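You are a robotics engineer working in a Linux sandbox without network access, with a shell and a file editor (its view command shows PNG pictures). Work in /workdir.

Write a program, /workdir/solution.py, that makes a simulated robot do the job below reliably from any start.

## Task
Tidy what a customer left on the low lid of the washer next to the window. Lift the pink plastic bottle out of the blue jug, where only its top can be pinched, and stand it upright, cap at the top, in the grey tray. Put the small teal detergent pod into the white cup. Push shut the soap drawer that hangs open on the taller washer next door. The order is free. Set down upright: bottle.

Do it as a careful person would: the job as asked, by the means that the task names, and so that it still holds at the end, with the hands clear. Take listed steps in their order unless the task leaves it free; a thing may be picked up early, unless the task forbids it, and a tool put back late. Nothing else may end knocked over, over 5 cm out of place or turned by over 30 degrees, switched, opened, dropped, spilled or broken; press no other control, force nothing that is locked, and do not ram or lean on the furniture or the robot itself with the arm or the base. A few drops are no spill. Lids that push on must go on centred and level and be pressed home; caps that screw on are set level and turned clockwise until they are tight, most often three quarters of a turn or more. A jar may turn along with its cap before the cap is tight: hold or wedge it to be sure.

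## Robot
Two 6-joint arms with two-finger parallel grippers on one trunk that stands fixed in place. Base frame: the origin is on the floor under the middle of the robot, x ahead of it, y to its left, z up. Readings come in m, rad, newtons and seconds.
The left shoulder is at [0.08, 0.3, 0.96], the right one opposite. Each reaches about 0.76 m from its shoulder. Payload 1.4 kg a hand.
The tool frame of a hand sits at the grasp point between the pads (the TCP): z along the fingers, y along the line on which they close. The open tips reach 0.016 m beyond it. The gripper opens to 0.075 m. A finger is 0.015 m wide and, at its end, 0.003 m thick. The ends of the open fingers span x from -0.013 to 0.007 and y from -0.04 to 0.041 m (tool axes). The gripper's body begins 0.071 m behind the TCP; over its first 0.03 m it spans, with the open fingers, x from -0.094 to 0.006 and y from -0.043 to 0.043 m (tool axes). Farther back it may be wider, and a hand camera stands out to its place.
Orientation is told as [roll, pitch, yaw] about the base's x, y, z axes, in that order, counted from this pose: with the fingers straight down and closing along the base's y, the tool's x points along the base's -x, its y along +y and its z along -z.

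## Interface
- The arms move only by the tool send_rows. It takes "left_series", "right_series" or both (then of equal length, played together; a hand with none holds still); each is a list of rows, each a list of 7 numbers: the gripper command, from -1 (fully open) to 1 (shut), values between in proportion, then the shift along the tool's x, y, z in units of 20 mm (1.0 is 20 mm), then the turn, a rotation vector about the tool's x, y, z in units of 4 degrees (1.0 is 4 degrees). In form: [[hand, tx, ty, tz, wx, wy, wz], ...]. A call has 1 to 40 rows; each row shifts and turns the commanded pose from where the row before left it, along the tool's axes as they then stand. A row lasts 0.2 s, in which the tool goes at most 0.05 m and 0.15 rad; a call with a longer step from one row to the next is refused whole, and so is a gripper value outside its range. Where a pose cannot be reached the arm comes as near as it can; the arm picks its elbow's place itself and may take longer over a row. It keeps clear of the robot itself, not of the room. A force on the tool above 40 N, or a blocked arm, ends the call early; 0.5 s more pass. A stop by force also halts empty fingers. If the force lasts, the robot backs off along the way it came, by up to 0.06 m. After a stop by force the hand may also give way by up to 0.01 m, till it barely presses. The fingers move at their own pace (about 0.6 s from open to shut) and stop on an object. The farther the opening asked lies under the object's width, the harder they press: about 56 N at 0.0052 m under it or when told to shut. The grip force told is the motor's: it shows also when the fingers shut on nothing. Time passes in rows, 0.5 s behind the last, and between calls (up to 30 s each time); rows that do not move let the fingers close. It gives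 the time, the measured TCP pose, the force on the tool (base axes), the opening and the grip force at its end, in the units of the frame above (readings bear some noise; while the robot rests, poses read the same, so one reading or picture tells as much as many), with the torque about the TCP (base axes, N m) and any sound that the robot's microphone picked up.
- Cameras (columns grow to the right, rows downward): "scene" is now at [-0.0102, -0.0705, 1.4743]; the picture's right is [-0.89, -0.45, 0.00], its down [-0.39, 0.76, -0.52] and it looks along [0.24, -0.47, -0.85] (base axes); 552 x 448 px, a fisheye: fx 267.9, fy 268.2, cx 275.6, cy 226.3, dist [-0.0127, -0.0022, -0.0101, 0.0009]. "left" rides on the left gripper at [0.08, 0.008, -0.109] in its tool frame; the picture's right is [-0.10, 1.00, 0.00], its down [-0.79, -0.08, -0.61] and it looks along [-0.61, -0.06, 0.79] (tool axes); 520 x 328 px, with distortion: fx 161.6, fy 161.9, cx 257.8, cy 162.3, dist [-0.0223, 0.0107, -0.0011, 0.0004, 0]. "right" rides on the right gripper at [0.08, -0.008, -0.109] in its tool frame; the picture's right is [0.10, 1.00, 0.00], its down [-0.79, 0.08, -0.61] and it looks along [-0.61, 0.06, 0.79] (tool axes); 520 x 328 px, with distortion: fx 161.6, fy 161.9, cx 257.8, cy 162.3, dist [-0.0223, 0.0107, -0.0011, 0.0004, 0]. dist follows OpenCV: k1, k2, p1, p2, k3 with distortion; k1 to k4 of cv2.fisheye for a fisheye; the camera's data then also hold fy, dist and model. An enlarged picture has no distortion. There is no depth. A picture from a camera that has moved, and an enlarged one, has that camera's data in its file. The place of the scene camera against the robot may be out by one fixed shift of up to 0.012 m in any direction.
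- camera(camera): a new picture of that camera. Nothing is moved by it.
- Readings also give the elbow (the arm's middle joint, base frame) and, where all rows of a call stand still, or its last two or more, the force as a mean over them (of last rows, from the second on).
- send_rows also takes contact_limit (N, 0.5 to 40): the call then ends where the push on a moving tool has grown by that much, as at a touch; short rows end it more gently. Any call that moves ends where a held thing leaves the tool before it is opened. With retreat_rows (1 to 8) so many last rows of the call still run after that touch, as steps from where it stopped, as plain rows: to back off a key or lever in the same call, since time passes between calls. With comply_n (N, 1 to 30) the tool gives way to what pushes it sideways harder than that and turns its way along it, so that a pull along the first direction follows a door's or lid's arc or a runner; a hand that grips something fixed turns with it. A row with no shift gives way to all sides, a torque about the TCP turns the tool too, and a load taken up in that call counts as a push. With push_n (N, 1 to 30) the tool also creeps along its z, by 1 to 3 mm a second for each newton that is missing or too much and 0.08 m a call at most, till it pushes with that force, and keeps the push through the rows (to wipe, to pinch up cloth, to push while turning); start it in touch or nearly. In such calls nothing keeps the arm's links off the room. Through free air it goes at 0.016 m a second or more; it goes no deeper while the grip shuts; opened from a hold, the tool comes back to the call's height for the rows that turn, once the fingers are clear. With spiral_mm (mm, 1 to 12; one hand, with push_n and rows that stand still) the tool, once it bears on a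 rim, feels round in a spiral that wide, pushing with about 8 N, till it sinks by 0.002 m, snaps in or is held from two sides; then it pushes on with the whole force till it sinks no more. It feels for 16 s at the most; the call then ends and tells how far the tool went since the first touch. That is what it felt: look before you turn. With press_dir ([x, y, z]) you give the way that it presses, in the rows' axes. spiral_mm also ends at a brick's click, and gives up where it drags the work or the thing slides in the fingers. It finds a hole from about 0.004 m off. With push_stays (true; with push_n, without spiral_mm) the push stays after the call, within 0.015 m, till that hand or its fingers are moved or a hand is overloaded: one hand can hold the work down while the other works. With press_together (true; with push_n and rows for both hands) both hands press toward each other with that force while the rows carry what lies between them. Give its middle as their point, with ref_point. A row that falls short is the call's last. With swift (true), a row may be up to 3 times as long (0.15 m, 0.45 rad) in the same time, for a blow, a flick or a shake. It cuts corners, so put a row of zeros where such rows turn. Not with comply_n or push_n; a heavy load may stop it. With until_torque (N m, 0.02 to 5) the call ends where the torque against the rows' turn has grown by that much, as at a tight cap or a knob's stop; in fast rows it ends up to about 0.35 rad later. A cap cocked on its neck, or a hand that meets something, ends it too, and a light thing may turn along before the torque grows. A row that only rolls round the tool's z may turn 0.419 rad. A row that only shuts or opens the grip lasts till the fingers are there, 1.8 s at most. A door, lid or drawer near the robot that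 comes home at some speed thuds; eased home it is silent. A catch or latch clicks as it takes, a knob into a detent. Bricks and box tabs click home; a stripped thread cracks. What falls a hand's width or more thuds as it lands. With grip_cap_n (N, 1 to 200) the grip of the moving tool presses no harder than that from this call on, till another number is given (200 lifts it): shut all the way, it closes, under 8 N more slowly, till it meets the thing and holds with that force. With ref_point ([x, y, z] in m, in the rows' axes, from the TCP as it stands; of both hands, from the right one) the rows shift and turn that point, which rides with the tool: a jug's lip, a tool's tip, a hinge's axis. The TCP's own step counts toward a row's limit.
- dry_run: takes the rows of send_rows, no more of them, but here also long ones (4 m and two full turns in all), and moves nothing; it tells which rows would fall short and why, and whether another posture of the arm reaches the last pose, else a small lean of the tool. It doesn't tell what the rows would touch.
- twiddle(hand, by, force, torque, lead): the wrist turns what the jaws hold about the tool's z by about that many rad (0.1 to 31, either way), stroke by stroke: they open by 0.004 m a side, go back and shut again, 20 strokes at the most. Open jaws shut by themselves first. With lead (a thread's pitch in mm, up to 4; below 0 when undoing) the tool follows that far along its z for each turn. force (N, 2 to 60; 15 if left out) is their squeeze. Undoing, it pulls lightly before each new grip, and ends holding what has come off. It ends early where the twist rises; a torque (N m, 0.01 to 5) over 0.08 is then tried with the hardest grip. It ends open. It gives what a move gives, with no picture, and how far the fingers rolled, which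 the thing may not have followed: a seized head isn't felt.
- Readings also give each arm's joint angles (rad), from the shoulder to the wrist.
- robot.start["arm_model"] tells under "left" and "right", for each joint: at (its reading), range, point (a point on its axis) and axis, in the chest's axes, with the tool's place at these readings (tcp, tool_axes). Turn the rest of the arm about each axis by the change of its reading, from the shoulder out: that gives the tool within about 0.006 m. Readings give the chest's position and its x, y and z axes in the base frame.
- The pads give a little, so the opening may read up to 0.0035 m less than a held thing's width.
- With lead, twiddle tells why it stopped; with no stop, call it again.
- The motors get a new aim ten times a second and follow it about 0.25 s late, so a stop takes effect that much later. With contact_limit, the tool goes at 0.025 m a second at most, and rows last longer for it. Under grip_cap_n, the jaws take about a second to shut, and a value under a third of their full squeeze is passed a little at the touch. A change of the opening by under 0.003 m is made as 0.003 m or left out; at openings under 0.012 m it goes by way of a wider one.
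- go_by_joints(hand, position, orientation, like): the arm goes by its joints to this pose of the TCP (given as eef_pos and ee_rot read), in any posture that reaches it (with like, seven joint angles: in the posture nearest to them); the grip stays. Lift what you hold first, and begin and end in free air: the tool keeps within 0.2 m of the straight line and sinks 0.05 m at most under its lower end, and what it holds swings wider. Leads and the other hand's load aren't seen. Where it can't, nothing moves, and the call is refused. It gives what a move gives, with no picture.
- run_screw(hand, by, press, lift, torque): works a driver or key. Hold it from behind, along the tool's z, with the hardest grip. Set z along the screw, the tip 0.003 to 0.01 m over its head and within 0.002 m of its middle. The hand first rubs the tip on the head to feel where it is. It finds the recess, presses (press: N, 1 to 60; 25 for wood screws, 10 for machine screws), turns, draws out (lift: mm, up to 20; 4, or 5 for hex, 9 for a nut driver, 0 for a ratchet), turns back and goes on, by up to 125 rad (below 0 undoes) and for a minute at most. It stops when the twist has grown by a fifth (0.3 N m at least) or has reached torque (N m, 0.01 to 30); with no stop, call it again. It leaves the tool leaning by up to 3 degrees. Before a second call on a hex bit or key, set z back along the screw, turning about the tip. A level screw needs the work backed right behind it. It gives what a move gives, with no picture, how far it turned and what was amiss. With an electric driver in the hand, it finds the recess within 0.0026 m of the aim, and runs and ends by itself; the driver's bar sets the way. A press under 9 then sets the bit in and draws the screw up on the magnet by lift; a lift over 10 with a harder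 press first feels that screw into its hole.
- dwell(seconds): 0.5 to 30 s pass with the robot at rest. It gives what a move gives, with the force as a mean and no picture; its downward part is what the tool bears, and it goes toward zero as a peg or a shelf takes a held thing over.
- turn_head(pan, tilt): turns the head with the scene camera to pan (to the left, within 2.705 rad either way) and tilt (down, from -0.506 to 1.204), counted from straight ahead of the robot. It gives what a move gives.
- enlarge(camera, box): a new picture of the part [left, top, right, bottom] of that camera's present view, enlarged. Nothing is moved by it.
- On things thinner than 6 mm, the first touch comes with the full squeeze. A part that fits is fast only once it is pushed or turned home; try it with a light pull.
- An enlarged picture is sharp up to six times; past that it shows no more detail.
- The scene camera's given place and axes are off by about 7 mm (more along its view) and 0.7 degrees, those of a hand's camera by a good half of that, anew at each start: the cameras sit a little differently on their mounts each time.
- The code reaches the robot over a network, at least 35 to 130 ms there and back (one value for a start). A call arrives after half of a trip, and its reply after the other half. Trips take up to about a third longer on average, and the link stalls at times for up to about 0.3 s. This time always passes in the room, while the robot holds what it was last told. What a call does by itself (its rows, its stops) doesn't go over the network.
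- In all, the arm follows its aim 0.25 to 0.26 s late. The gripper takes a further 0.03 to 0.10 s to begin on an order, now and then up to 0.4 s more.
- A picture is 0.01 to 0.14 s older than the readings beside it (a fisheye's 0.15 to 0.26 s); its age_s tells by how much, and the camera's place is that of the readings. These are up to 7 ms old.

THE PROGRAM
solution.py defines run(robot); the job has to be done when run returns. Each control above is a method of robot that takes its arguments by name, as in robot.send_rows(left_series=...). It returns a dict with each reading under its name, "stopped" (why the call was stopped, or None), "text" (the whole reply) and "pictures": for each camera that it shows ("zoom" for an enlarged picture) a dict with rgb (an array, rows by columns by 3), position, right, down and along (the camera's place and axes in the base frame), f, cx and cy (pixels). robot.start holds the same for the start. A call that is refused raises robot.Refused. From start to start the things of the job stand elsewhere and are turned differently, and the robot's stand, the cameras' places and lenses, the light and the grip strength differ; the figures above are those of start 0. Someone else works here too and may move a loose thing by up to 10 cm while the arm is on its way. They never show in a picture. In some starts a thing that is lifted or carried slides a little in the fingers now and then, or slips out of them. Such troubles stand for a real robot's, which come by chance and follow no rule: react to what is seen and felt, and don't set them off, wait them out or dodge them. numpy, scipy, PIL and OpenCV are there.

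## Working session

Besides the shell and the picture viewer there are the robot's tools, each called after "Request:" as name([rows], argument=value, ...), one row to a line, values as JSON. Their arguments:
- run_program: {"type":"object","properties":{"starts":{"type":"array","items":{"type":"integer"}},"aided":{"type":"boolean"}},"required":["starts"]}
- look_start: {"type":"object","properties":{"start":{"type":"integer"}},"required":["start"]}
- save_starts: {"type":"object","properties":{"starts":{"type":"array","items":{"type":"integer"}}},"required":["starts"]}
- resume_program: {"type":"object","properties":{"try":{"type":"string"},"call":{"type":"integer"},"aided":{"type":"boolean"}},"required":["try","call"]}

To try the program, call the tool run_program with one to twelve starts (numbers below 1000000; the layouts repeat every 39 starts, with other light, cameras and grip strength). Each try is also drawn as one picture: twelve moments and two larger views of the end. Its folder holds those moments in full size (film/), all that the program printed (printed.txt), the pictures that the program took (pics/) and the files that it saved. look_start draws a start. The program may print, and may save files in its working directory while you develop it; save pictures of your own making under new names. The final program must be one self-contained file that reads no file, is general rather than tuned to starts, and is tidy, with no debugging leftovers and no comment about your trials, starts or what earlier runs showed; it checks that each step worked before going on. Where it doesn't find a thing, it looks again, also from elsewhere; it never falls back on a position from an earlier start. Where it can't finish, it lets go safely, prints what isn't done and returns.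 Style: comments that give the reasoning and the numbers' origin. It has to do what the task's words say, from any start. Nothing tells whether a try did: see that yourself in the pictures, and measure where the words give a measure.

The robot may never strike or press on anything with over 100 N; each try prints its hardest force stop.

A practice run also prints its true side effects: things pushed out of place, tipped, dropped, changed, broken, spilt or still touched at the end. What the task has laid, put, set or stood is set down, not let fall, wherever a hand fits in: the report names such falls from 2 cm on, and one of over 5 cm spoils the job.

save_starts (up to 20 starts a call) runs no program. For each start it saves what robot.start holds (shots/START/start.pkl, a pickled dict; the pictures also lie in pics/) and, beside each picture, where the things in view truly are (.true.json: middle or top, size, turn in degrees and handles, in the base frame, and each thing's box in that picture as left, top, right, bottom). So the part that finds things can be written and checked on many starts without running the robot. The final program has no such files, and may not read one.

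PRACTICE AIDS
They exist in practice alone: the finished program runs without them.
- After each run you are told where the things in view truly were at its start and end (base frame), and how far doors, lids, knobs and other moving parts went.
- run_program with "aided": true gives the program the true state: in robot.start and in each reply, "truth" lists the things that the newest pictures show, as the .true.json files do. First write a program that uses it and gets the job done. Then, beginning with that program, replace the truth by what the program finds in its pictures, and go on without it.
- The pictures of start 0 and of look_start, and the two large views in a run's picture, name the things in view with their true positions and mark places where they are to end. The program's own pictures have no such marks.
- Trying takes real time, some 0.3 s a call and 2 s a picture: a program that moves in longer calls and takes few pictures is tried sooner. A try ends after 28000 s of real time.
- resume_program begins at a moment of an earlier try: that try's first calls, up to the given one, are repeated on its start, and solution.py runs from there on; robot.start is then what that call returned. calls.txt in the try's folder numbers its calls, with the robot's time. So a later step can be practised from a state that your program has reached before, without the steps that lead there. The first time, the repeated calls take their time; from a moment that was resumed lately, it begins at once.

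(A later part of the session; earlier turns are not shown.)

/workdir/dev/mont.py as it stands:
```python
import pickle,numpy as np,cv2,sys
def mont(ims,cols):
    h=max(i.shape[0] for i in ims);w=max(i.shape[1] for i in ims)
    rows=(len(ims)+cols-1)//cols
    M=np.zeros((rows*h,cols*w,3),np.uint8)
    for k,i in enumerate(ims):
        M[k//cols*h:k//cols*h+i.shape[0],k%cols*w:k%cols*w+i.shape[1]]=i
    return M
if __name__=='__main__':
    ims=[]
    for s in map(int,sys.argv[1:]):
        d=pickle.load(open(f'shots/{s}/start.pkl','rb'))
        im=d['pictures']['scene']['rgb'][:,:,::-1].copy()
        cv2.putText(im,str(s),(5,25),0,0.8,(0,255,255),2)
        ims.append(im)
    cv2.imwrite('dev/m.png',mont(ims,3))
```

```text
truly, at the end (base frame, m): opened softener bottle middle [0.711, 0.037, 1.008], turned -73.0 degrees; counter catch tray middle [0.714, 0.061, 0.935], turned 23.0 degrees; dosing cup middle [0.722, -0.339, 0.948], turned 161.0 degrees; washer 3 soap drawer middle [0.585, 0.281, 0.794], slid to -0.0 (shut 0.0, open 0.15); washer 3 start key middle [0.524, 0.454, 0.934], slid to -0.0 (shut 0.0, open 0.003); washer 3 rinse key middle [0.514, 0.579, 0.927], slid to -0.0 (shut 0.0, open 0.003); washer 3 cold key middle [0.517, 0.613, 0.959], slid to -0.0 (shut 0.0, open 0.003); washer 3 stop key middle [0.527, 0.404, 0.934], slid to -0.0 (shut 0.0, open 0.003); washer 3 quick key middle [0.512, 0.613, 0.927], slid to -0.0 (shut 0.0, open 0.003); washer 3 warm key middle [0.515, 0.647, 0.959], slid to -0.0 (shut 0.0, open 0.003); washer 3 gentle key middle [0.509, 0.647, 0.927], slid to -0.0 (shut 0.0, open 0.003); washer 3 hot key middle [0.512, 0.681, 0.959], slid to -0.0 (shut 0.0, open 0.003); washer 3 normal key middle [0.507, 0.681, 0.927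], slid to -0.0 (shut 0.0, open 0.003); washer 4 soap drawer middle [0.632, -0.408, 0.794], slid to 0.0 (shut 0.0, open 0.15); washer 3 vault lock middle [0.533, 0.796, 0.93], turned to 0.0 degrees (shut 0.0, open 90.0); wringer drip jug middle [0.686, -0.144, 0.97], turned -86.0 degrees
truly, parts that move: washer 3 soap drawer slides from 0 (shut) to 150 (open) mm: 100 at the start, -0 to 100 on the way, -0 at the end; washer 3 stop key slides from 0 (shut) to 3 (open) mm: -0 at the start, -0 to -0 on the way, -0 at the end; washer 3 start key slides from 0 (shut) to 3 (open) mm: -0 at the start, -0 to -0 on the way, -0 at the end; washer 4 soap drawer slides from 0 (shut) to 150 (open) mm: 0 at the start, 0 to 0 on the way, 0 at the end; washer 4 door turns from 0 (shut) to 92 (open) degrees: 0 at the start, 0 to 0 on the way, 0 at the end; washer 3 door turns from 0 (shut) to 112 (open) degrees: 0 at the start, 0 to 0 on the way, 0 at the end; washer 3 rinse key slides from 0 (shut) to 3 (open) mm: -0 at the start, -0 to -0 on the way, -0 at the end; washer 3 cold key slides from 0 (shut) to 3 (open) mm: -0 at the start, -0 to -0 on the way, -0 at the end
All done.

start 77020: the program ran to its end; ended at 189 s after 139 calls; force stops 0; side effects: none; picture: runs/028_start77020/film.png
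truly, at the start (base frame, m): opened softener bottle middle [0.642, -0.209, 1.008], turned -97.0 degrees; counter catch tray middle [0.628, 0.019, 0.935], turned -3.0 degrees; detergent pod middle [0.557, -0.189, 0.914], turned -4.0 degrees; dosing cup middle [0.594, -0.411, 0.948], turned 124.0 degrees; washer 3 soap drawer middle [0.517, 0.217, 0.794], slid to 0.1 (shut 0.0, open 0.15); washer 3 start key middle [0.589, 0.387, 0.934], slid to -0.0 (shut 0.0, open 0.003); washer 4 soap drawer middle [0.536, -0.48, 0.794], slid to 0.0 (shut 0.0, open 0.15); wringer drip jug middle [0.642, -0.209, 0.97], turned -97.0 degrees; washer 3 rinse key middle [0.603, 0.511, 0.927], slid to -0.0 (shut 0.0, open 0.003); washer 3 quick key middle [0.606, 0.545, 0.927], slid to -0.0 (shut 0.0, open 0.003); washer 3 cold key middle [0.612, 0.544, 0.959], slid to -0.0 (shut 0.0, open 0.003); lid middle [0.642, -0.209, 1.099], turned -97.0 degrees; washer 4 door middle [0.519, -0.206, 0.572], turned to 0.0 degrees (shut 0.0, open 92.0); washer 3 gentle key middle [0.61, 0.579, 0.927], slid to -0.0 (shut 0.0, open 0.003); washer 3 warm key middle [0.616, 0.578, 0.959], slid to -0.0 (shut 0.0, open 0.003); washer 3 normal key middle [0.614, 0.612, 0.927], slid to -0.0 (shut 0.0, open 0.003)
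truly, at the end (base frame, m): opened softener bottle middle [0.633, 0.004, 1.008], turned -78.0 degrees; counter catch tray middle [0.628, 0.019, 0.935], turned -3.0 degrees; detergent pod middle [0.588, -0.41, 0.93]; dosing cup middle [0.592, -0.411, 0.948], turned 124.0 degrees; washer 3 soap drawer middle [0.617, 0.205, 0.794], slid to -0.0 (shut 0.0, open 0.15); washer 4 soap drawer middle [0.536, -0.48, 0.794], slid to 0.0 (shut 0.0, open 0.15); washer 3 start key middle [0.589, 0.387, 0.934], slid to -0.0 (shut 0.0, open 0.003); washer 3 rinse key middle [0.603, 0.511, 0.927], slid to -0.0 (shut 0.0, open 0.003); washer 3 cold key middle [0.612, 0.544, 0.959], slid to -0.0 (shut 0.0, open 0.003); washer 3 quick key middle [0.606, 0.545, 0.927], slid to -0.0 (shut 0.0, open 0.003); washer 3 stop key middle [0.583, 0.337, 0.934], slid to -0.0 (shut 0.0, open 0.003); washer 3 warm key middle [0.616, 0.578, 0.959], slid to -0.0 (shut 0.0, open 0.003); washer 3 gentle key middle [0.61, 0.579, 0.927], slid to -0.0 (shut 0.0, open 0.003); washer 3 hot key middle [0.62, 0.612, 0.959], slid to -0.0 (shut 0.0, open 0.003); washer 3 normal key middle [0.614, 0.612, 0.927], slid to -0.0 (shut 0.0, open 0.003); wringer drip jug middle [0.64, -0.209, 0.97], turned -96.0 degrees
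truly, parts that move: washer 3 soap drawer slides from 0 (shut) to 150 (open) mm: 100 at the start, -0 to 100 on the way, -0 at the end; washer 3 start key slides from 0 (shut) to 3 (open) mm: -0 at the start, -0 to -0 on the way, -0 at the end; washer 4 soap drawer slides from 0 (shut) to 150 (open) mm: 0 at the start, 0 to 0 on the way, 0 at the end; washer 3 rinse key slides from 0 (shut) to 3 (open) mm: -0 at the start, -0 to -0 on the way, -0 at the end; washer 3 quick key slides from 0 (shut) to 3 (open) mm: -0 at the start, -0 to -0 on the way, -0 at the end; washer 3 cold key slides from 0 (shut) to 3 (open) mm: -0 at the start, -0 to -0 on the way, -0 at the end; washer 4 door turns from 0 (shut) to 92 (open) degrees: 0 at the start, 0 to 0 on the way, 0 at the end; washer 3 gentle key slides from 0 (shut) to 3 (open) mm: -0 at the start, -0 to -0 on the way, -0 at the end
All done.

start 150338: the program ran to its end; ended at 206 s after 141 calls; force stops 0; side effects: none; picture: runs/028_start150338/film.png
truly, at the start (base frame, m): opened softener bottle middle [0.739, -0.209, 1.008], turned -90.0 degrees; counter catch tray middle [0.747, -0.036, 0.935], turned 9.0 degrees; dosing cup middle [0.743, -0.344, 0.948], turned -143.0 degrees; washer 3 soap drawer middle [0.564, 0.225, 0.794], slid to 0.1 (shut 0.0, open 0.15); washer 3 start key middle [0.615, 0.402, 0.934], slid to -0.0 (shut 0.0, open 0.003); washer 3 rinse key middle [0.614, 0.527, 0.927], slid to -0.0 (shut 0.0, open 0.003); washer 4 soap drawer middle [0.665, -0.465, 0.794], slid to 0.0 (shut 0.0, open 0.15); washer 3 quick key middle [0.613, 0.561, 0.927], slid to -0.0 (shut 0.0, open 0.003); washer 3 cold key middle [0.619, 0.561, 0.959], slid to -0.0 (shut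 0.0, open 0.003); wringer drip jug middle [0.739, -0.209, 0.97], turned -90.0 degrees; washer 3 gentle key middle [0.613, 0.595, 0.927], slid to -0.0 (shut 0.0, open 0.003); washer 3 warm key middle [0.619, 0.595, 0.959], slid to -0.0 (shut 0.0, open 0.003); washer 4 door middle [0.616, -0.195, 0.572], turned to 0.0 degrees (shut 0.0, open 92.0); washer 3 normal key middle [0.613, 0.629, 0.927], slid to -0.0 (shut 0.0, open 0.003); lid middle [0.739, -0.209, 1.099], turned -90.0 degrees; washer 3 door middle [0.614, 0.495, 0.572], turned to 0.0 degrees (shut 0.0, open 112.0)
truly, at the end (base frame, m): opened softener bottle middle [0.737, -0.072, 1.008], turned -79.0 degrees; counter catch tray middle [0.747, -0.036, 0.935], turned 9.0 degrees; detergent pod middle [0.727, -0.351, 0.929]; dosing cup middle [0.73, -0.35, 0.948], turned -140.0 degrees; washer 3 soap drawer middle [0.664, 0.225, 0.794], slid to 0.0 (shut 0.0, open 0.15); washer 3 start key middle [0.615, 0.402, 0.934], slid to -0.0 (shut 0.0, open 0.003); washer 3 stop key middle [0.615, 0.352, 0.934], slid to -0.0 (shut 0.0, open 0.003); washer 3 rinse key middle [0.614, 0.527, 0.927], slid to -0.0 (shut 0.0, open 0.003); washer 3 cold key middle [0.619, 0.561, 0.959], slid to -0.0 (shut 0.0, open 0.003); washer 3 quick key middle [0.613, 0.561, 0.927], slid to -0.0 (shut 0.0, open 0.003); washer 3 warm key middle [0.619, 0.595, 0.959], slid to -0.0 (shut 0.0, open 0.003); washer 3 gentle key middle [0.613, 0.595, 0.927], slid to -0.0 (shut 0.0, open 0.003); washer 3 hot key middle [0.619, 0.629, 0.959], slid to -0.0 (shut 0.0, open 0.003); washer 3 normal key middle [0.613, 0.629, 0.927], slid to -0.0 (shut 0.0, open 0.003); washer 4 soap drawer middle [0.665, -0.465, 0.794], slid to 0.0 (shut 0.0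, open 0.15); wringer drip jug middle [0.735, -0.211, 0.97], turned -90.0 degrees
truly, parts that move: washer 3 soap drawer slides from 0 (shut) to 150 (open) mm: 100 at the start, -0 to 100 on the way, 0 at the end; washer 3 start key slides from 0 (shut) to 3 (open) mm: -0 at the start, -0 to -0 on the way, -0 at the end; washer 3 rinse key slides from 0 (shut) to 3 (open) mm: -0 at the start, -0 to -0 on the way, -0 at the end; washer 4 soap drawer slides from 0 (shut) to 150 (open) mm: 0 at the start, 0 to 0 on the way, 0 at the end; washer 3 quick key slides from 0 (shut) to 3 (open) mm: -0 at the start, -0 to -0 on the way, -0 at the end; washer 3 cold key slides from 0 (shut) to 3 (open) mm: -0 at the start, -0 to -0 on the way, -0 at the end; washer 3 gentle key slides from 0 (shut) to 3 (open) mm: -0 at the start, -0 to -0 on the way, -0 at the end; washer 3 warm key slides from 0 (shut) to 3 (open) mm: -0 at the start, -0 to -0 on the way, -0 at the end
All done.

start 286715: the program ran to its end; ended at 204 s after 146 calls; force stops 0; side effects: none; picture: runs/028_start286715/film.png
truly, at the start (base frame, m): opened softener bottle middle [0.701, -0.158, 1.008], turned -84.0 degrees; counter catch tray middle [0.721, 0.038, 0.935], turned -32.0 degrees; detergent pod middle [0.592, -0.197, 0.914], turned 24.0 degrees; dosing cup middle [0.697, -0.357, 0.948], turned -177.0 degrees; washer 3 soap drawer middle [0.476, 0.32, 0.794], slid to 0.1 (shut 0.0, open 0.15); washer 3 stop key middle [0.514, 0.452, 0.934], slid to -0.0 (shut 0.0, open 0.003); washer 3 start key middle [0.509, 0.502, 0.934], slid to -0.0 (shut 0.0, open 0.003); washer 4 soap drawer middle [0.647, -0.356, 0.794], slid to 0.0 (shut 0.0, open 0.15); wringer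 drip jug middle [0.701, -0.158, 0.97], turned -84.0 degrees; lid middle [0.701, -0.158, 1.099], turned -84.0 degrees; washer 4 door middle [0.57, -0.092, 0.572], turned to 0.0 degrees (shut 0.0, open 92.0); washer 3 door middle [0.499, 0.594, 0.572], turned to 0.0 degrees (shut 0.0, open 112.0)
truly, at the end (base frame, m): opened softener bottle middle [0.693, 0.022, 1.008], turned -69.0 degrees; counter catch tray middle [0.721, 0.038, 0.935], turned -32.0 degrees; dosing cup middle [0.689, -0.354, 0.948], turned -174.0 degrees; washer 3 soap drawer middle [0.576, 0.33, 0.794], slid to 0.0001 (shut 0.0, open 0.15); washer 3 rinse key middle [0.495, 0.626, 0.927], slid to -0.0 (shut 0.0, open 0.003); washer 3 start key middle [0.509, 0.502, 0.934], slid to -0.0 (shut 0.0, open 0.003); washer 3 cold key middle [0.496, 0.661, 0.959], slid to -0.0 (shut 0.0, open 0.003); washer 3 quick key middle [0.491, 0.66, 0.927], slid to -0.0 (shut 0.0, open 0.003); washer 3 stop key middle [0.514, 0.452, 0.934], slid to -0.0 (shut 0.0, open 0.003); washer 3 warm key middle [0.493, 0.694, 0.959], slid to -0.0 (shut 0.0, open 0.003); washer 3 gentle key middle [0.488, 0.694, 0.927], slid to -0.0 (shut 0.0, open 0.003); washer 3 hot key middle [0.489, 0.728, 0.959], slid to -0.0 (shut 0.0, open 0.003); washer 3 normal key middle [0.484, 0.728, 0.927], slid to -0.0 (shut 0.0, open 0.003); washer 4 soap drawer middle [0.647, -0.356, 0.794], slid to 0.0 (shut 0.0, open 0.15); wringer drip jug middle [0.699, -0.158, 0.97], turned -84.0 degrees; washer 3 vault lock middle [0.506, 0.844, 0.93], turned to 0.0 degrees (shut 0.0, open 90.0)
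truly, parts that move: washer 3 soap drawer slides from 0 (shut) to 150 (open) mm: 100 at the start, -0 to 100 on the way, 0.1 at the end; washer 3 stop key slides from 0 (shut) to 3 (open) mm: -0 at the start, -0 to -0 on the way, -0 at the end; washer 3 start key slides from 0 (shut) to 3 (open) mm: -0 at the start, -0 to -0 on the way, -0 at the end; washer 4 soap drawer slides from 0 (shut) to 150 (open) mm: 0 at the start, 0 to 0 on the way, 0 at the end; washer 4 door turns from 0 (shut) to 92 (open) degrees: 0 at the start, 0 to 0 on the way, 0 at the end; washer 3 door turns from 0 (shut) to 112 (open) degrees: 0 at the start, 0 to 0 on the way, 0 at the end; washer 3 rinse key slides from 0 (shut) to 3 (open) mm: -0 at the start, -0 to -0 on the way, -0 at the end; washer 3 cold key slides from 0 (shut) to 3 (open) mm: -0 at the start, -0 to -0 on the way, -0 at the end
Looking again: not found: pod.
All done.

start 391204: the program ran to its end; ended at 211 s after 154 calls; force stops 0; side effects: none; picture: runs/028_start391204/film.png
truly, at the start (base frame, m): opened softener bottle middle [0.642, -0.209, 1.008], turned -97.0 degrees; counter catch tray middle [0.628, 0.019, 0.935], turned -3.0 degrees; detergent pod middle [0.557, -0.189, 0.914], turned -4.0 degrees; dosing cup middle [0.594, -0.411, 0.948], turned 124.0 degrees; washer 3 soap drawer middle [0.517, 0.217, 0.794], slid to 0.1 (shut 0.0, open 0.15); washer 3 start key middle [0.589, 0.387, 0.934], slid to -0.0 (shut 0.0, open 0.003); washer 4 soap drawer middle [0.536, -0.48, 0.794], slid to 0.0 (shut 0.0, open 0.15); wringer drip jug middle [0.642, -0.209, 0.97], turned -97.0 degrees; washer 3 rinse key middle [0.603, 0.511, 0.927], slid to -0.0 (shut 0.0, open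 0.003); washer 3 quick key middle [0.606, 0.545, 0.927], slid to -0.0 (shut 0.0, open 0.003); washer 3 cold key middle [0.612, 0.544, 0.959], slid to -0.0 (shut 0.0, open 0.003); lid middle [0.642, -0.209, 1.099], turned -97.0 degrees; washer 4 door middle [0.519, -0.206, 0.572], turned to 0.0 degrees (shut 0.0, open 92.0); washer 3 gentle key middle [0.61, 0.579, 0.927], slid to -0.0 (shut 0.0, open 0.003); washer 3 warm key middle [0.616, 0.578, 0.959], slid to -0.0 (shut 0.0, open 0.003); washer 3 normal key middle [0.614, 0.612, 0.927], slid to -0.0 (shut 0.0, open 0.003)
truly, at the end (base frame, m): opened softener bottle middle [0.632, 0.0, 1.008], turned -78.0 degrees; counter catch tray middle [0.628, 0.019, 0.935], turned -3.0 degrees; detergent pod middle [0.588, -0.411, 0.931]; dosing cup middle [0.593, -0.412, 0.948], turned 123.0 degrees; washer 3 soap drawer middle [0.617, 0.205, 0.794], slid to -0.0 (shut 0.0, open 0.15); washer 4 soap drawer middle [0.536, -0.48, 0.794], slid to 0.0 (shut 0.0, open 0.15); washer 3 start key middle [0.589, 0.387, 0.934], slid to -0.0 (shut 0.0, open 0.003); washer 3 rinse key middle [0.603, 0.511, 0.927], slid to -0.0 (shut 0.0, open 0.003); washer 3 cold key middle [0.612, 0.544, 0.959], slid to -0.0 (shut 0.0, open 0.003); washer 3 quick key middle [0.606, 0.545, 0.927], slid to -0.0 (shut 0.0, open 0.003); washer 3 stop key middle [0.583, 0.337, 0.934], slid to -0.0 (shut 0.0, open 0.003); washer 3 warm key middle [0.616, 0.578, 0.959], slid to -0.0 (shut 0.0, open 0.003); washer 3 gentle key middle [0.61, 0.579, 0.927], slid to -0.0 (shut 0.0, open 0.003); washer 3 hot key middle [0.62, 0.612, 0.959], slid to -0.0 (shut 0.0, open 0.003); washer 3 normal key middle [0.614, 0.612, 0.927], slid to -0.0 (shut 0.0, open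 0.003); wringer drip jug middle [0.642, -0.209, 0.97], turned -96.0 degrees
truly, parts that move: washer 3 soap drawer slides from 0 (shut) to 150 (open) mm: 100 at the start, -0 to 100 on the way, -0 at the end; washer 3 start key slides from 0 (shut) to 3 (open) mm: -0 at the start, -0 to -0 on the way, -0 at the end; washer 4 soap drawer slides from 0 (shut) to 150 (open) mm: 0 at the start, 0 to 0 on the way, 0 at the end; washer 3 rinse key slides from 0 (shut) to 3 (open) mm: -0 at the start, -0 to -0 on the way, -0 at the end; washer 3 quick key slides from 0 (shut) to 3 (open) mm: -0 at the start, -0 to -0 on the way, -0 at the end; washer 3 cold key slides from 0 (shut) to 3 (open) mm: -0 at the start, -0 to -0 on the way, -0 at the end; washer 4 door turns from 0 (shut) to 92 (open) degrees: 0 at the start, 0 to 0 on the way, 0 at the end; washer 3 gentle key slides from 0 (shut) to 3 (open) mm: -0 at the start, -0 to -0 on the way, -0 at the end
All done.

start 508663: the program ran to its end; ended at 212 s after 138 calls; force stops 0; side effects: none; picture: runs/028_start508663/film.png
truly, at the start (base frame, m): opened softener bottle middle [0.688, -0.18, 1.008], turned -94.0 degrees; counter catch tray middle [0.686, 0.03, 0.935], turned 105.0 degrees; detergent pod middle [0.595, -0.234, 0.914], turned 18.0 degrees; dosing cup middle [0.687, -0.292, 0.948], turned 58.0 degrees; washer 3 soap drawer middle [0.543, 0.255, 0.794], slid to 0.1 (shut 0.0, open 0.15); washer 3 start key middle [0.605, 0.429, 0.934], slid to -0.0 (shut 0.0, open 0.003); washer 4 soap drawer middle [0.597, -0.44, 0.794], slid to 0.0 (shut 0.0, open 0.15); wringer drip jug middle [0.688, -0.18, 0.97], turned -94.0 degrees; washer 3 rinse key middle [0.612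, 0.554, 0.927], slid to -0.0 (shut 0.0, open 0.003); washer 3 quick key middle [0.614, 0.588, 0.927], slid to -0.0 (shut 0.0, open 0.003); washer 3 cold key middle [0.62, 0.587, 0.959], slid to -0.0 (shut 0.0, open 0.003); washer 4 door middle [0.566, -0.167, 0.572], turned to 0.0 degrees (shut 0.0, open 92.0); lid middle [0.688, -0.18, 1.099], turned -94.0 degrees; washer 3 gentle key middle [0.617, 0.622, 0.927], slid to -0.0 (shut 0.0, open 0.003); washer 3 warm key middle [0.622, 0.621, 0.959], slid to -0.0 (shut 0.0, open 0.003); washer 3 normal key middle [0.619, 0.656, 0.927], slid to -0.0 (shut 0.0, open 0.003)
truly, at the end (base frame, m): opened softener bottle middle [0.667, 0.029, 1.008], turned -75.0 degrees; counter catch tray middle [0.686, 0.03, 0.935], turned 105.0 degrees; detergent pod middle [0.692, -0.292, 0.931]; dosing cup middle [0.688, -0.292, 0.948], turned 59.0 degrees; washer 3 soap drawer middle [0.642, 0.249, 0.794], slid to 0.0 (shut 0.0, open 0.15); washer 4 soap drawer middle [0.597, -0.44, 0.794], slid to 0.0 (shut 0.0, open 0.15); washer 3 start key middle [0.605, 0.429, 0.934], slid to -0.0 (shut 0.0, open 0.003); washer 3 rinse key middle [0.612, 0.554, 0.927], slid to -0.0 (shut 0.0, open 0.003); washer 3 stop key middle [0.602, 0.379, 0.934], slid to -0.0 (shut 0.0, open 0.003); washer 3 cold key middle [0.62, 0.587, 0.959], slid to -0.0 (shut 0.0, open 0.003); washer 3 quick key middle [0.614, 0.588, 0.927], slid to -0.0 (shut 0.0, open 0.003); washer 3 warm key middle [0.622, 0.621, 0.959], slid to -0.0 (shut 0.0, open 0.003); washer 3 gentle key middle [0.617, 0.622, 0.927], slid to -0.0 (shut 0.0, open 0.003); washer 3 hot key middle [0.624, 0.655, 0.959], slid to -0.0 (shut 0.0, open 0.003); washer 3 normal key middle [0.619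, 0.656, 0.927], slid to -0.0 (shut 0.0, open 0.003); wringer drip jug middle [0.684, -0.18, 0.97], turned -94.0 degrees
truly, parts that move: washer 3 soap drawer slides from 0 (shut) to 150 (open) mm: 100 at the start, -0 to 100 on the way, 0 at the end; washer 3 start key slides from 0 (shut) to 3 (open) mm: -0 at the start, -0 to -0 on the way, -0 at the end; washer 4 soap drawer slides from 0 (shut) to 150 (open) mm: 0 at the start, 0 to 0 on the way, 0 at the end; washer 3 rinse key slides from 0 (shut) to 3 (open) mm: -0 at the start, -0 to -0 on the way, -0 at the end; washer 3 quick key slides from 0 (shut) to 3 (open) mm: -0 at the start, -0 to -0 on the way, -0 at the end; washer 3 cold key slides from 0 (shut) to 3 (open) mm: -0 at the start, -0 to -0 on the way, -0 at the end; washer 4 door turns from 0 (shut) to 92 (open) degrees: 0 at the start, 0 to 0 on the way, 0 at the end; washer 3 gentle key slides from 0 (shut) to 3 (open) mm: -0 at the start, -0 to -0 on the way, -0 at the end
All done.

start 647189: the program ran to its end; ended at 198 s after 139 calls; force stops 0; side effects: none; picture: runs/028_start647189/film.png
truly, at the start (base frame, m): opened softener bottle middle [0.394, -0.648, 1.008], turned -128.0 degrees; counter catch tray middle [0.535, -0.446, 0.935], turned 102.0 degrees; detergent pod middle [0.304, -0.687, 0.914], turned 132.0 degrees; dosing cup middle [0.27, -0.757, 0.948], turned -143.0 degrees; washer 3 soap drawer middle [0.589, -0.121, 0.794], slid to 0.1 (shut 0.0, open 0.15); washer 4 soap drawer middle [0.239, -0.724, 0.794], slid to 0.0 (shut 0.0, open 0.15); wringer drip jug middle [0.394, -0.648, 0.97], turned -128.0 degrees; lid middle [0.394, -0.648, 1.099], turned -128.0 degrees; washer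 4 door middle [0.368, -0.482, 0.572], turned to 0.0 degrees (shut 0.0, open 92.0)
truly, at the end (base frame, m): opened softener bottle middle [0.551, -0.445, 1.008], turned -99.0 degrees; counter catch tray middle [0.535, -0.446, 0.935], turned 102.0 degrees; dosing cup middle [0.273, -0.757, 0.948], turned -142.0 degrees; washer 3 soap drawer middle [0.667, -0.183, 0.794], slid to 0.0 (shut 0.0, open 0.15); washer 4 soap drawer middle [0.239, -0.724, 0.794], slid to 0.0 (shut 0.0, open 0.15); wringer drip jug middle [0.392, -0.646, 0.97], turned -129.0 degrees
truly, parts that move: washer 3 soap drawer slides from 0 (shut) to 150 (open) mm: 100 at the start, -0 to 100 on the way, 0 at the end; washer 4 soap drawer slides from 0 (shut) to 150 (open) mm: 0 at the start, 0 to 0 on the way, 0 at the end; washer 4 door turns from 0 (shut) to 92 (open) degrees: 0 at the start, 0 to 0 on the way, 0 at the end; washer 3 stop key slides from 0 (shut) to 3 (open) mm: -0 at the start, -0 to -0 on the way, -0 at the end; washer 3 start key slides from 0 (shut) to 3 (open) mm: -0 at the start, -0 to -0 on the way, -0 at the end; washer 3 rinse key slides from 0 (shut) to 3 (open) mm: -0 at the start, -0 to -0 on the way, -0 at the end; washer 3 door turns from 0 (shut) to 112 (open) degrees: 0 at the start, 0 to 0 on the way, 0 at the end; washer 3 quick key slides from 0 (shut) to 3 (open) mm: -0 at the start, -0 to -0 on the way, -0 at the end
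All done.

start 803542: the program ran to its end; ended at 199 s after 137 calls; force stops 0; side effects: none; picture: runs/028_start803542/film.png
truly, at the start (base frame, m): opened softener bottle middle [0.688, -0.18, 1.008], turned -94.0 degrees; counter catch tray middle [0.686, 0.03, 0.935], turned 105.0 degrees; detergent pod middle [0.595, -0.234, 0.914], turned 18.0 degrees; dosing cup middle [0.687, -0.292, 0.948], turned 58.0 degrees; washer 3 soap drawer middle [0.543, 0.255, 0.794], slid to 0.1 (shut 0.0, open 0.15); washer 3 stop key middle [0.602, 0.379, 0.934], slid to -0.0 (shut 0.0, open 0.003); washer 3 start key middle [0.605, 0.429, 0.934], slid to -0.0 (shut 0.0, open 0.003); washer 4 soap drawer middle [0.597, -0.44, 0.794], slid to 0.0 (shut 0.0, open 0.15); wringer drip jug middle [0.688, -0.18, 0.97], turned -94.0 degrees; washer 3 rinse key middle [0.612, 0.554, 0.927], slid to -0.0 (shut 0.0, open 0.003); washer 3 quick key middle [0.614, 0.588, 0.927], slid to -0.0 (shut 0.0, open 0.003); washer 3 cold key middle [0.62, 0.587, 0.959], slid to -0.0 (shut 0.0, open 0.003); washer 4 door middle [0.566, -0.167, 0.572], turned to 0.0 degrees (shut 0.0, open 92.0); lid middle [0.688, -0.18, 1.099], turned -94.0 degrees; washer 3 gentle key middle [0.617, 0.622, 0.927], slid to -0.0 (shut 0.0, open 0.003); washer 3 warm key middle [0.622, 0.621, 0.959], slid to -0.0 (shut 0.0, open 0.003)
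truly, at the end (base frame, m): opened softener bottle middle [0.668, 0.024, 1.008], turned -76.0 degrees; counter catch tray middle [0.686, 0.03, 0.935], turned 105.0 degrees; detergent pod middle [0.673, -0.293, 0.93]; dosing cup middle [0.675, -0.292, 0.948], turned 54.0 degrees; washer 3 soap drawer middle [0.642, 0.249, 0.794], slid to -0.0 (shut 0.0, open 0.15); washer 4 soap drawer middle [0.597, -0.44, 0.794], slid to 0.0 (shut 0.0, open 0.15); washer 3 start key middle [0.605, 0.429, 0.934], slid to -0.0 (shut 0.0, open 0.003); washer 3 rinse key middle [0.612, 0.554, 0.927], slid to -0.0 (shut 0.0, open 0.003); washer 3 stop key middle [0.602, 0.379, 0.934], slid to -0.0 (shut 0.0, open 0.003); washer 3 cold key middle [0.62, 0.587, 0.959], slid to -0.0 (shut 0.0, open 0.003); washer 3 quick key middle [0.614, 0.588, 0.927], slid to -0.0 (shut 0.0, open 0.003); washer 3 warm key middle [0.622, 0.621, 0.959], slid to -0.0 (shut 0.0, open 0.003); washer 3 gentle key middle [0.617, 0.622, 0.927], slid to -0.0 (shut 0.0, open 0.003); washer 3 hot key middle [0.624, 0.655, 0.959], slid to -0.0 (shut 0.0, open 0.003); washer 3 normal key middle [0.619, 0.656, 0.927], slid to -0.0 (shut 0.0, open 0.003); wringer drip jug middle [0.687, -0.18, 0.97], turned -93.0 degrees
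truly, parts that move: washer 3 soap drawer slides from 0 (shut) to 150 (open) mm: 100 at the start, -0 to 100 on the way, -0 at the end; washer 3 stop key slides from 0 (shut) to 3 (open) mm: -0 at the start, -0 to -0 on the way, -0 at the end; washer 3 start key slides from 0 (shut) to 3 (open) mm: -0 at the start, -0 to -0 on the way, -0 at the end; washer 4 soap drawer slides from 0 (shut) to 150 (open) mm: 0 at the start, 0 to 0 on the way, 0 at the end; washer 3 rinse key slides from 0 (shut) to 3 (open) mm: -0 at the start, -0 to -0 on the way, -0 at the end; washer 3 quick key slides from 0 (shut) to 3 (open) mm: -0 at the start, -0 to -0 on the way, -0 at the end; washer 3 cold key slides from 0 (shut) to 3 (open) mm: -0 at the start, -0 to -0 on the way, -0 at the end; washer 4 door turns from 0 (shut) to 92 (open) degrees: 0 at the start, 0 to 0 on the way, 0 at the end
All done.

start 971906: the program ran to its end; ended at 205 s after 143 calls; force stops 0; side effects: none; picture: runs/028_start971906/film.png
truly, at the start (base frame, m): opened softener bottle middle [0.701, -0.158, 1.008], turned -84.0 degrees; counter catch tray middle [0.721, 0.038, 0.935], turned -32.0 degrees; detergent pod middle [0.592, -0.197, 0.914], turned 24.0 degrees; dosing cup middle [0.697, -0.357, 0.948], turned -177.0 degrees; washer 3 soap drawer middle [0.476, 0.32, 0.794], slid to 0.1 (shut 0.0, open 0.15); washer 3 stop key middle [0.514, 0.452, 0.934], slid to -0.0 (shut 0.0, open 0.003); washer 3 start key middle [0.509, 0.502, 0.934], slid to -0.0 (shut 0.0, open 0.003); washer 4 soap drawer middle [0.647, -0.356, 0.794], slid to 0.0 (shut 0.0, open 0.15); wringer drip jug middle [0.701, -0.158, 0.97], turned -84.0 degrees; lid middle [0.701, -0.158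, 1.099], turned -84.0 degrees; washer 4 door middle [0.57, -0.092, 0.572], turned to 0.0 degrees (shut 0.0, open 92.0); washer 3 door middle [0.499, 0.594, 0.572], turned to 0.0 degrees (shut 0.0, open 112.0)
truly, at the end (base frame, m): opened softener bottle middle [0.701, 0.02, 1.008], turned -62.0 degrees; counter catch tray middle [0.721, 0.038, 0.935], turned -32.0 degrees; dosing cup middle [0.699, -0.357, 0.948], turned -176.0 degrees; washer 3 soap drawer middle [0.576, 0.33, 0.794], slid to -0.0 (shut 0.0, open 0.15); washer 3 start key middle [0.509, 0.502, 0.934], slid to -0.0 (shut 0.0, open 0.003); washer 3 rinse key middle [0.495, 0.626, 0.927], slid to -0.0 (shut 0.0, open 0.003); washer 3 cold key middle [0.496, 0.661, 0.959], slid to -0.0 (shut 0.0, open 0.003); washer 3 quick key middle [0.491, 0.66, 0.927], slid to -0.0 (shut 0.0, open 0.003); washer 3 stop key middle [0.514, 0.452, 0.934], slid to -0.0 (shut 0.0, open 0.003); washer 3 warm key middle [0.493, 0.694, 0.959], slid to -0.0 (shut 0.0, open 0.003); washer 3 gentle key middle [0.488, 0.694, 0.927], slid to -0.0 (shut 0.0, open 0.003); washer 3 hot key middle [0.489, 0.728, 0.959], slid to -0.0 (shut 0.0, open 0.003); washer 3 normal key middle [0.484, 0.728, 0.927], slid to -0.0 (shut 0.0, open 0.003); washer 4 soap drawer middle [0.647, -0.356, 0.794], slid to 0.0 (shut 0.0, open 0.15); wringer drip jug middle [0.699, -0.158, 0.97], turned -84.0 degrees; washer 3 vault lock middle [0.506, 0.844, 0.93], turned to 0.0 degrees (shut 0.0, open 90.0)
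truly, parts that move: washer 3 soap drawer slides from 0 (shut) to 150 (open) mm: 100 at the start, -0 to 100 on the way, -0 at the end; washer 3 stop key slides from 0 (shut) to 3 (open) mm: -0 at the start, -0 to -0 on the way, -0 at the end; washer 3 start key slides from 0 (shut) to 3 (open) mm: -0 at the start, -0 to -0 on the way, -0 at the end; washer 4 soap drawer slides from 0 (shut) to 150 (open) mm: 0 at the start, 0 to 0 on the way, 0 at the end; washer 4 door turns from 0 (shut) to 92 (open) degrees: 0 at the start, 0 to 0 on the way, 0 at the end; washer 3 door turns from 0 (shut) to 112 (open) degrees: 0 at the start, 0 to 0 on the way, 0 at the end; washer 3 rinse key slides from 0 (shut) to 3 (open) mm: -0 at the start, -0 to -0 on the way, -0 at the end; washer 3 cold key slides from 0 (shut) to 3 (open) mm: -0 at the start, -0 to -0 on the way, -0 at the end
All done.
```

```bash
cd /workdir; cmp solution.py dev/final_027.py && cmp solution.py runs/028_start5113/solution.py && echo same; cat dev/raw.py; for s in 5113 40961 286715 647189 971906; do echo "$s: $(ls runs/028_start$s/pics 2>/dev/null | grep png | sed 's/.png//' | tr '\n' ' ')"; done; grep -l -i -E 'thud|crack' runs/028_*/calls.txt; head -5 runs/028_start286715/calls.txt | cut -c1-200
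```

```text
same
import sys,glob,cv2
from mont import mont
ims=[]
for a in sys.argv[3:]:
    k,idx=a.split(':')
    for i in idx.split(','):
        im=cv2.imread(glob.glob(f'/workdir/runs/{k}/pics/{int(i):03d}_*.png')[0]); im=im[60:388,16:536] if im.shape[0]>400 else im
        im=cv2.resize(im,None,fx=float(sys.argv[2]),fy=float(sys.argv[2]),interpolation=cv2.INTER_AREA); cv2.putText(im,k[9:]+':'+i,(3,14),0,0.5,(0,0,255),1); ims.append(im)
cv2.imwrite('/workdir/dev/m.png',mont(ims,int(sys.argv[1])))
5113: 000_left 000_right 000_scene 008_scene 010_zoom 012_zoom 017_zoom 018_left 024_zoom 025_left 028_left 030_left 044_zoom 046_zoom 050_zoom 051_right 057_zoom 058_right 065_right 074_right 103_zoom 104_right 107_right 111_right 120_right 123_zoom 126_zoom 127_right 132_right 135_right 152_zoom 153_right 160_zoom 161_right 169_zoom 170_right 174_zoom 175_right 177_right 185_zoom 
40961: 000_left 000_right 000_scene 008_scene 010_zoom 012_zoom 016_zoom 017_right 023_zoom 024_right 030_right 033_right 047_zoom 049_zoom 055_zoom 056_right 063_right 069_right 104_zoom 106_zoom 111_zoom 112_right 116_right 118_right 139_zoom 140_right 143_zoom 144_right 147_zoom 148_right 151_zoom 152_right 155_right 163_zoom 165_zoom 169_zoom 170_left 174_zoom 175_left 182_left 186_left 196_zoom 198_zoom 202_zoom 203_right 207_right 212_right 234_zoom 235_right 238_right 245_right 254_right 256_zoom 
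286715: 000_left 000_right 000_scene 008_scene 010_zoom 012_zoom 017_zoom 018_left 024_zoom 025_left 028_left 030_left 041_zoom 043_zoom 047_zoom 048_right 053_zoom 054_right 057_zoom 061_zoom 062_right 066_right 070_right 084_zoom 085_right 088_zoom 089_right 092_zoom 093_right 099_zoom 100_right 102_right 111_zoom 115_zoom 116_right 125_right 129_right 147_zoom 148_right 151_right 157_right 170_right 172_zoom 
647189: 000_left 000_right 000_scene 007_scene 009_zoom 011_zoom 016_zoom 017_left 023_zoom 024_left 026_left 029_left 042_zoom 045_zoom 049_zoom 050_right 055_zoom 056_right 065_right 072_right 087_zoom 088_right 091_right 096_right 107_right 110_zoom 113_zoom 114_right 121_right 124_right 140_zoom 141_right 145_zoom 146_right 150_zoom 151_right 155_zoom 156_right 159_right 166_zoom 
971906: 000_left 000_right 000_scene 008_scene 010_zoom 012_zoom 017_zoom 018_left 024_zoom 025_left 030_left 034_left 045_zoom 047_zoom 051_zoom 052_right 057_zoom 058_right 067_right 072_right 087_zoom 088_right 091_right 093_right 107_right 109_zoom 113_zoom 114_right 121_right 124_right 141_zoom 142_right 146_zoom 147_right 150_zoom 151_right 159_zoom 160_right 162_right 170_zoom 
1 3.8 s send_rows
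2 7.2 s send_rows
3 10.8 s send_rows
4 12.2 s send_rows
5 13.5 s turn_head
```

View /workdir/runs/028_start286715/film.png

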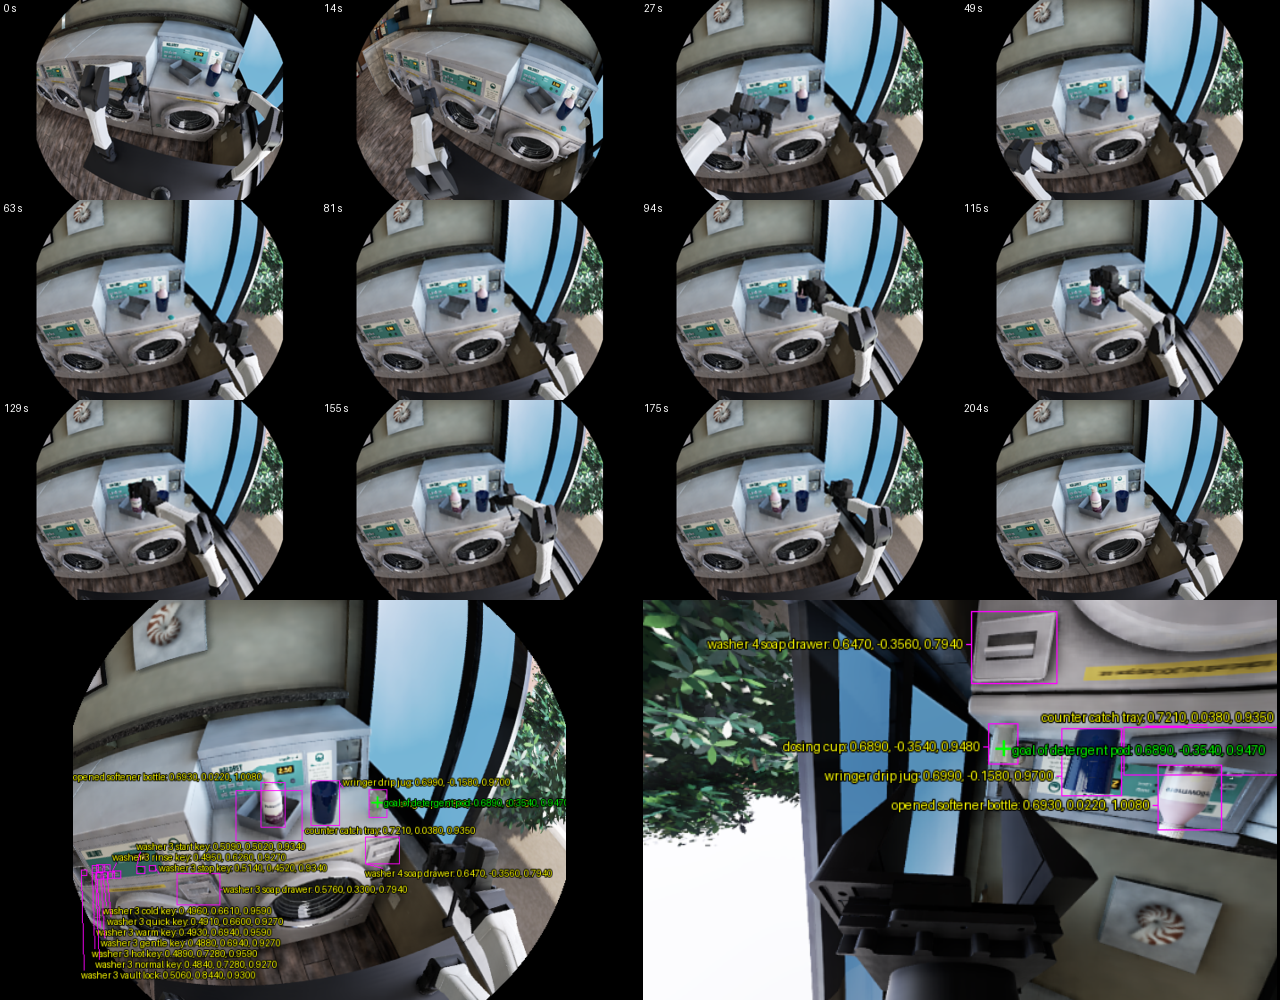

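```bash
cd /workdir/dev; python raw.py 3 0.85 028_start5113:120 028_start40961:254 028_start286715:170 028_start647189:107 028_start971906:107 028_start40961:256 028_start286715:43,53,57; cp m.png m1.png; python raw.py 3 0.8 028_start40961:49,104,106,163,165,198 028_start5113:46,103,185
```

```text
(no output)
```

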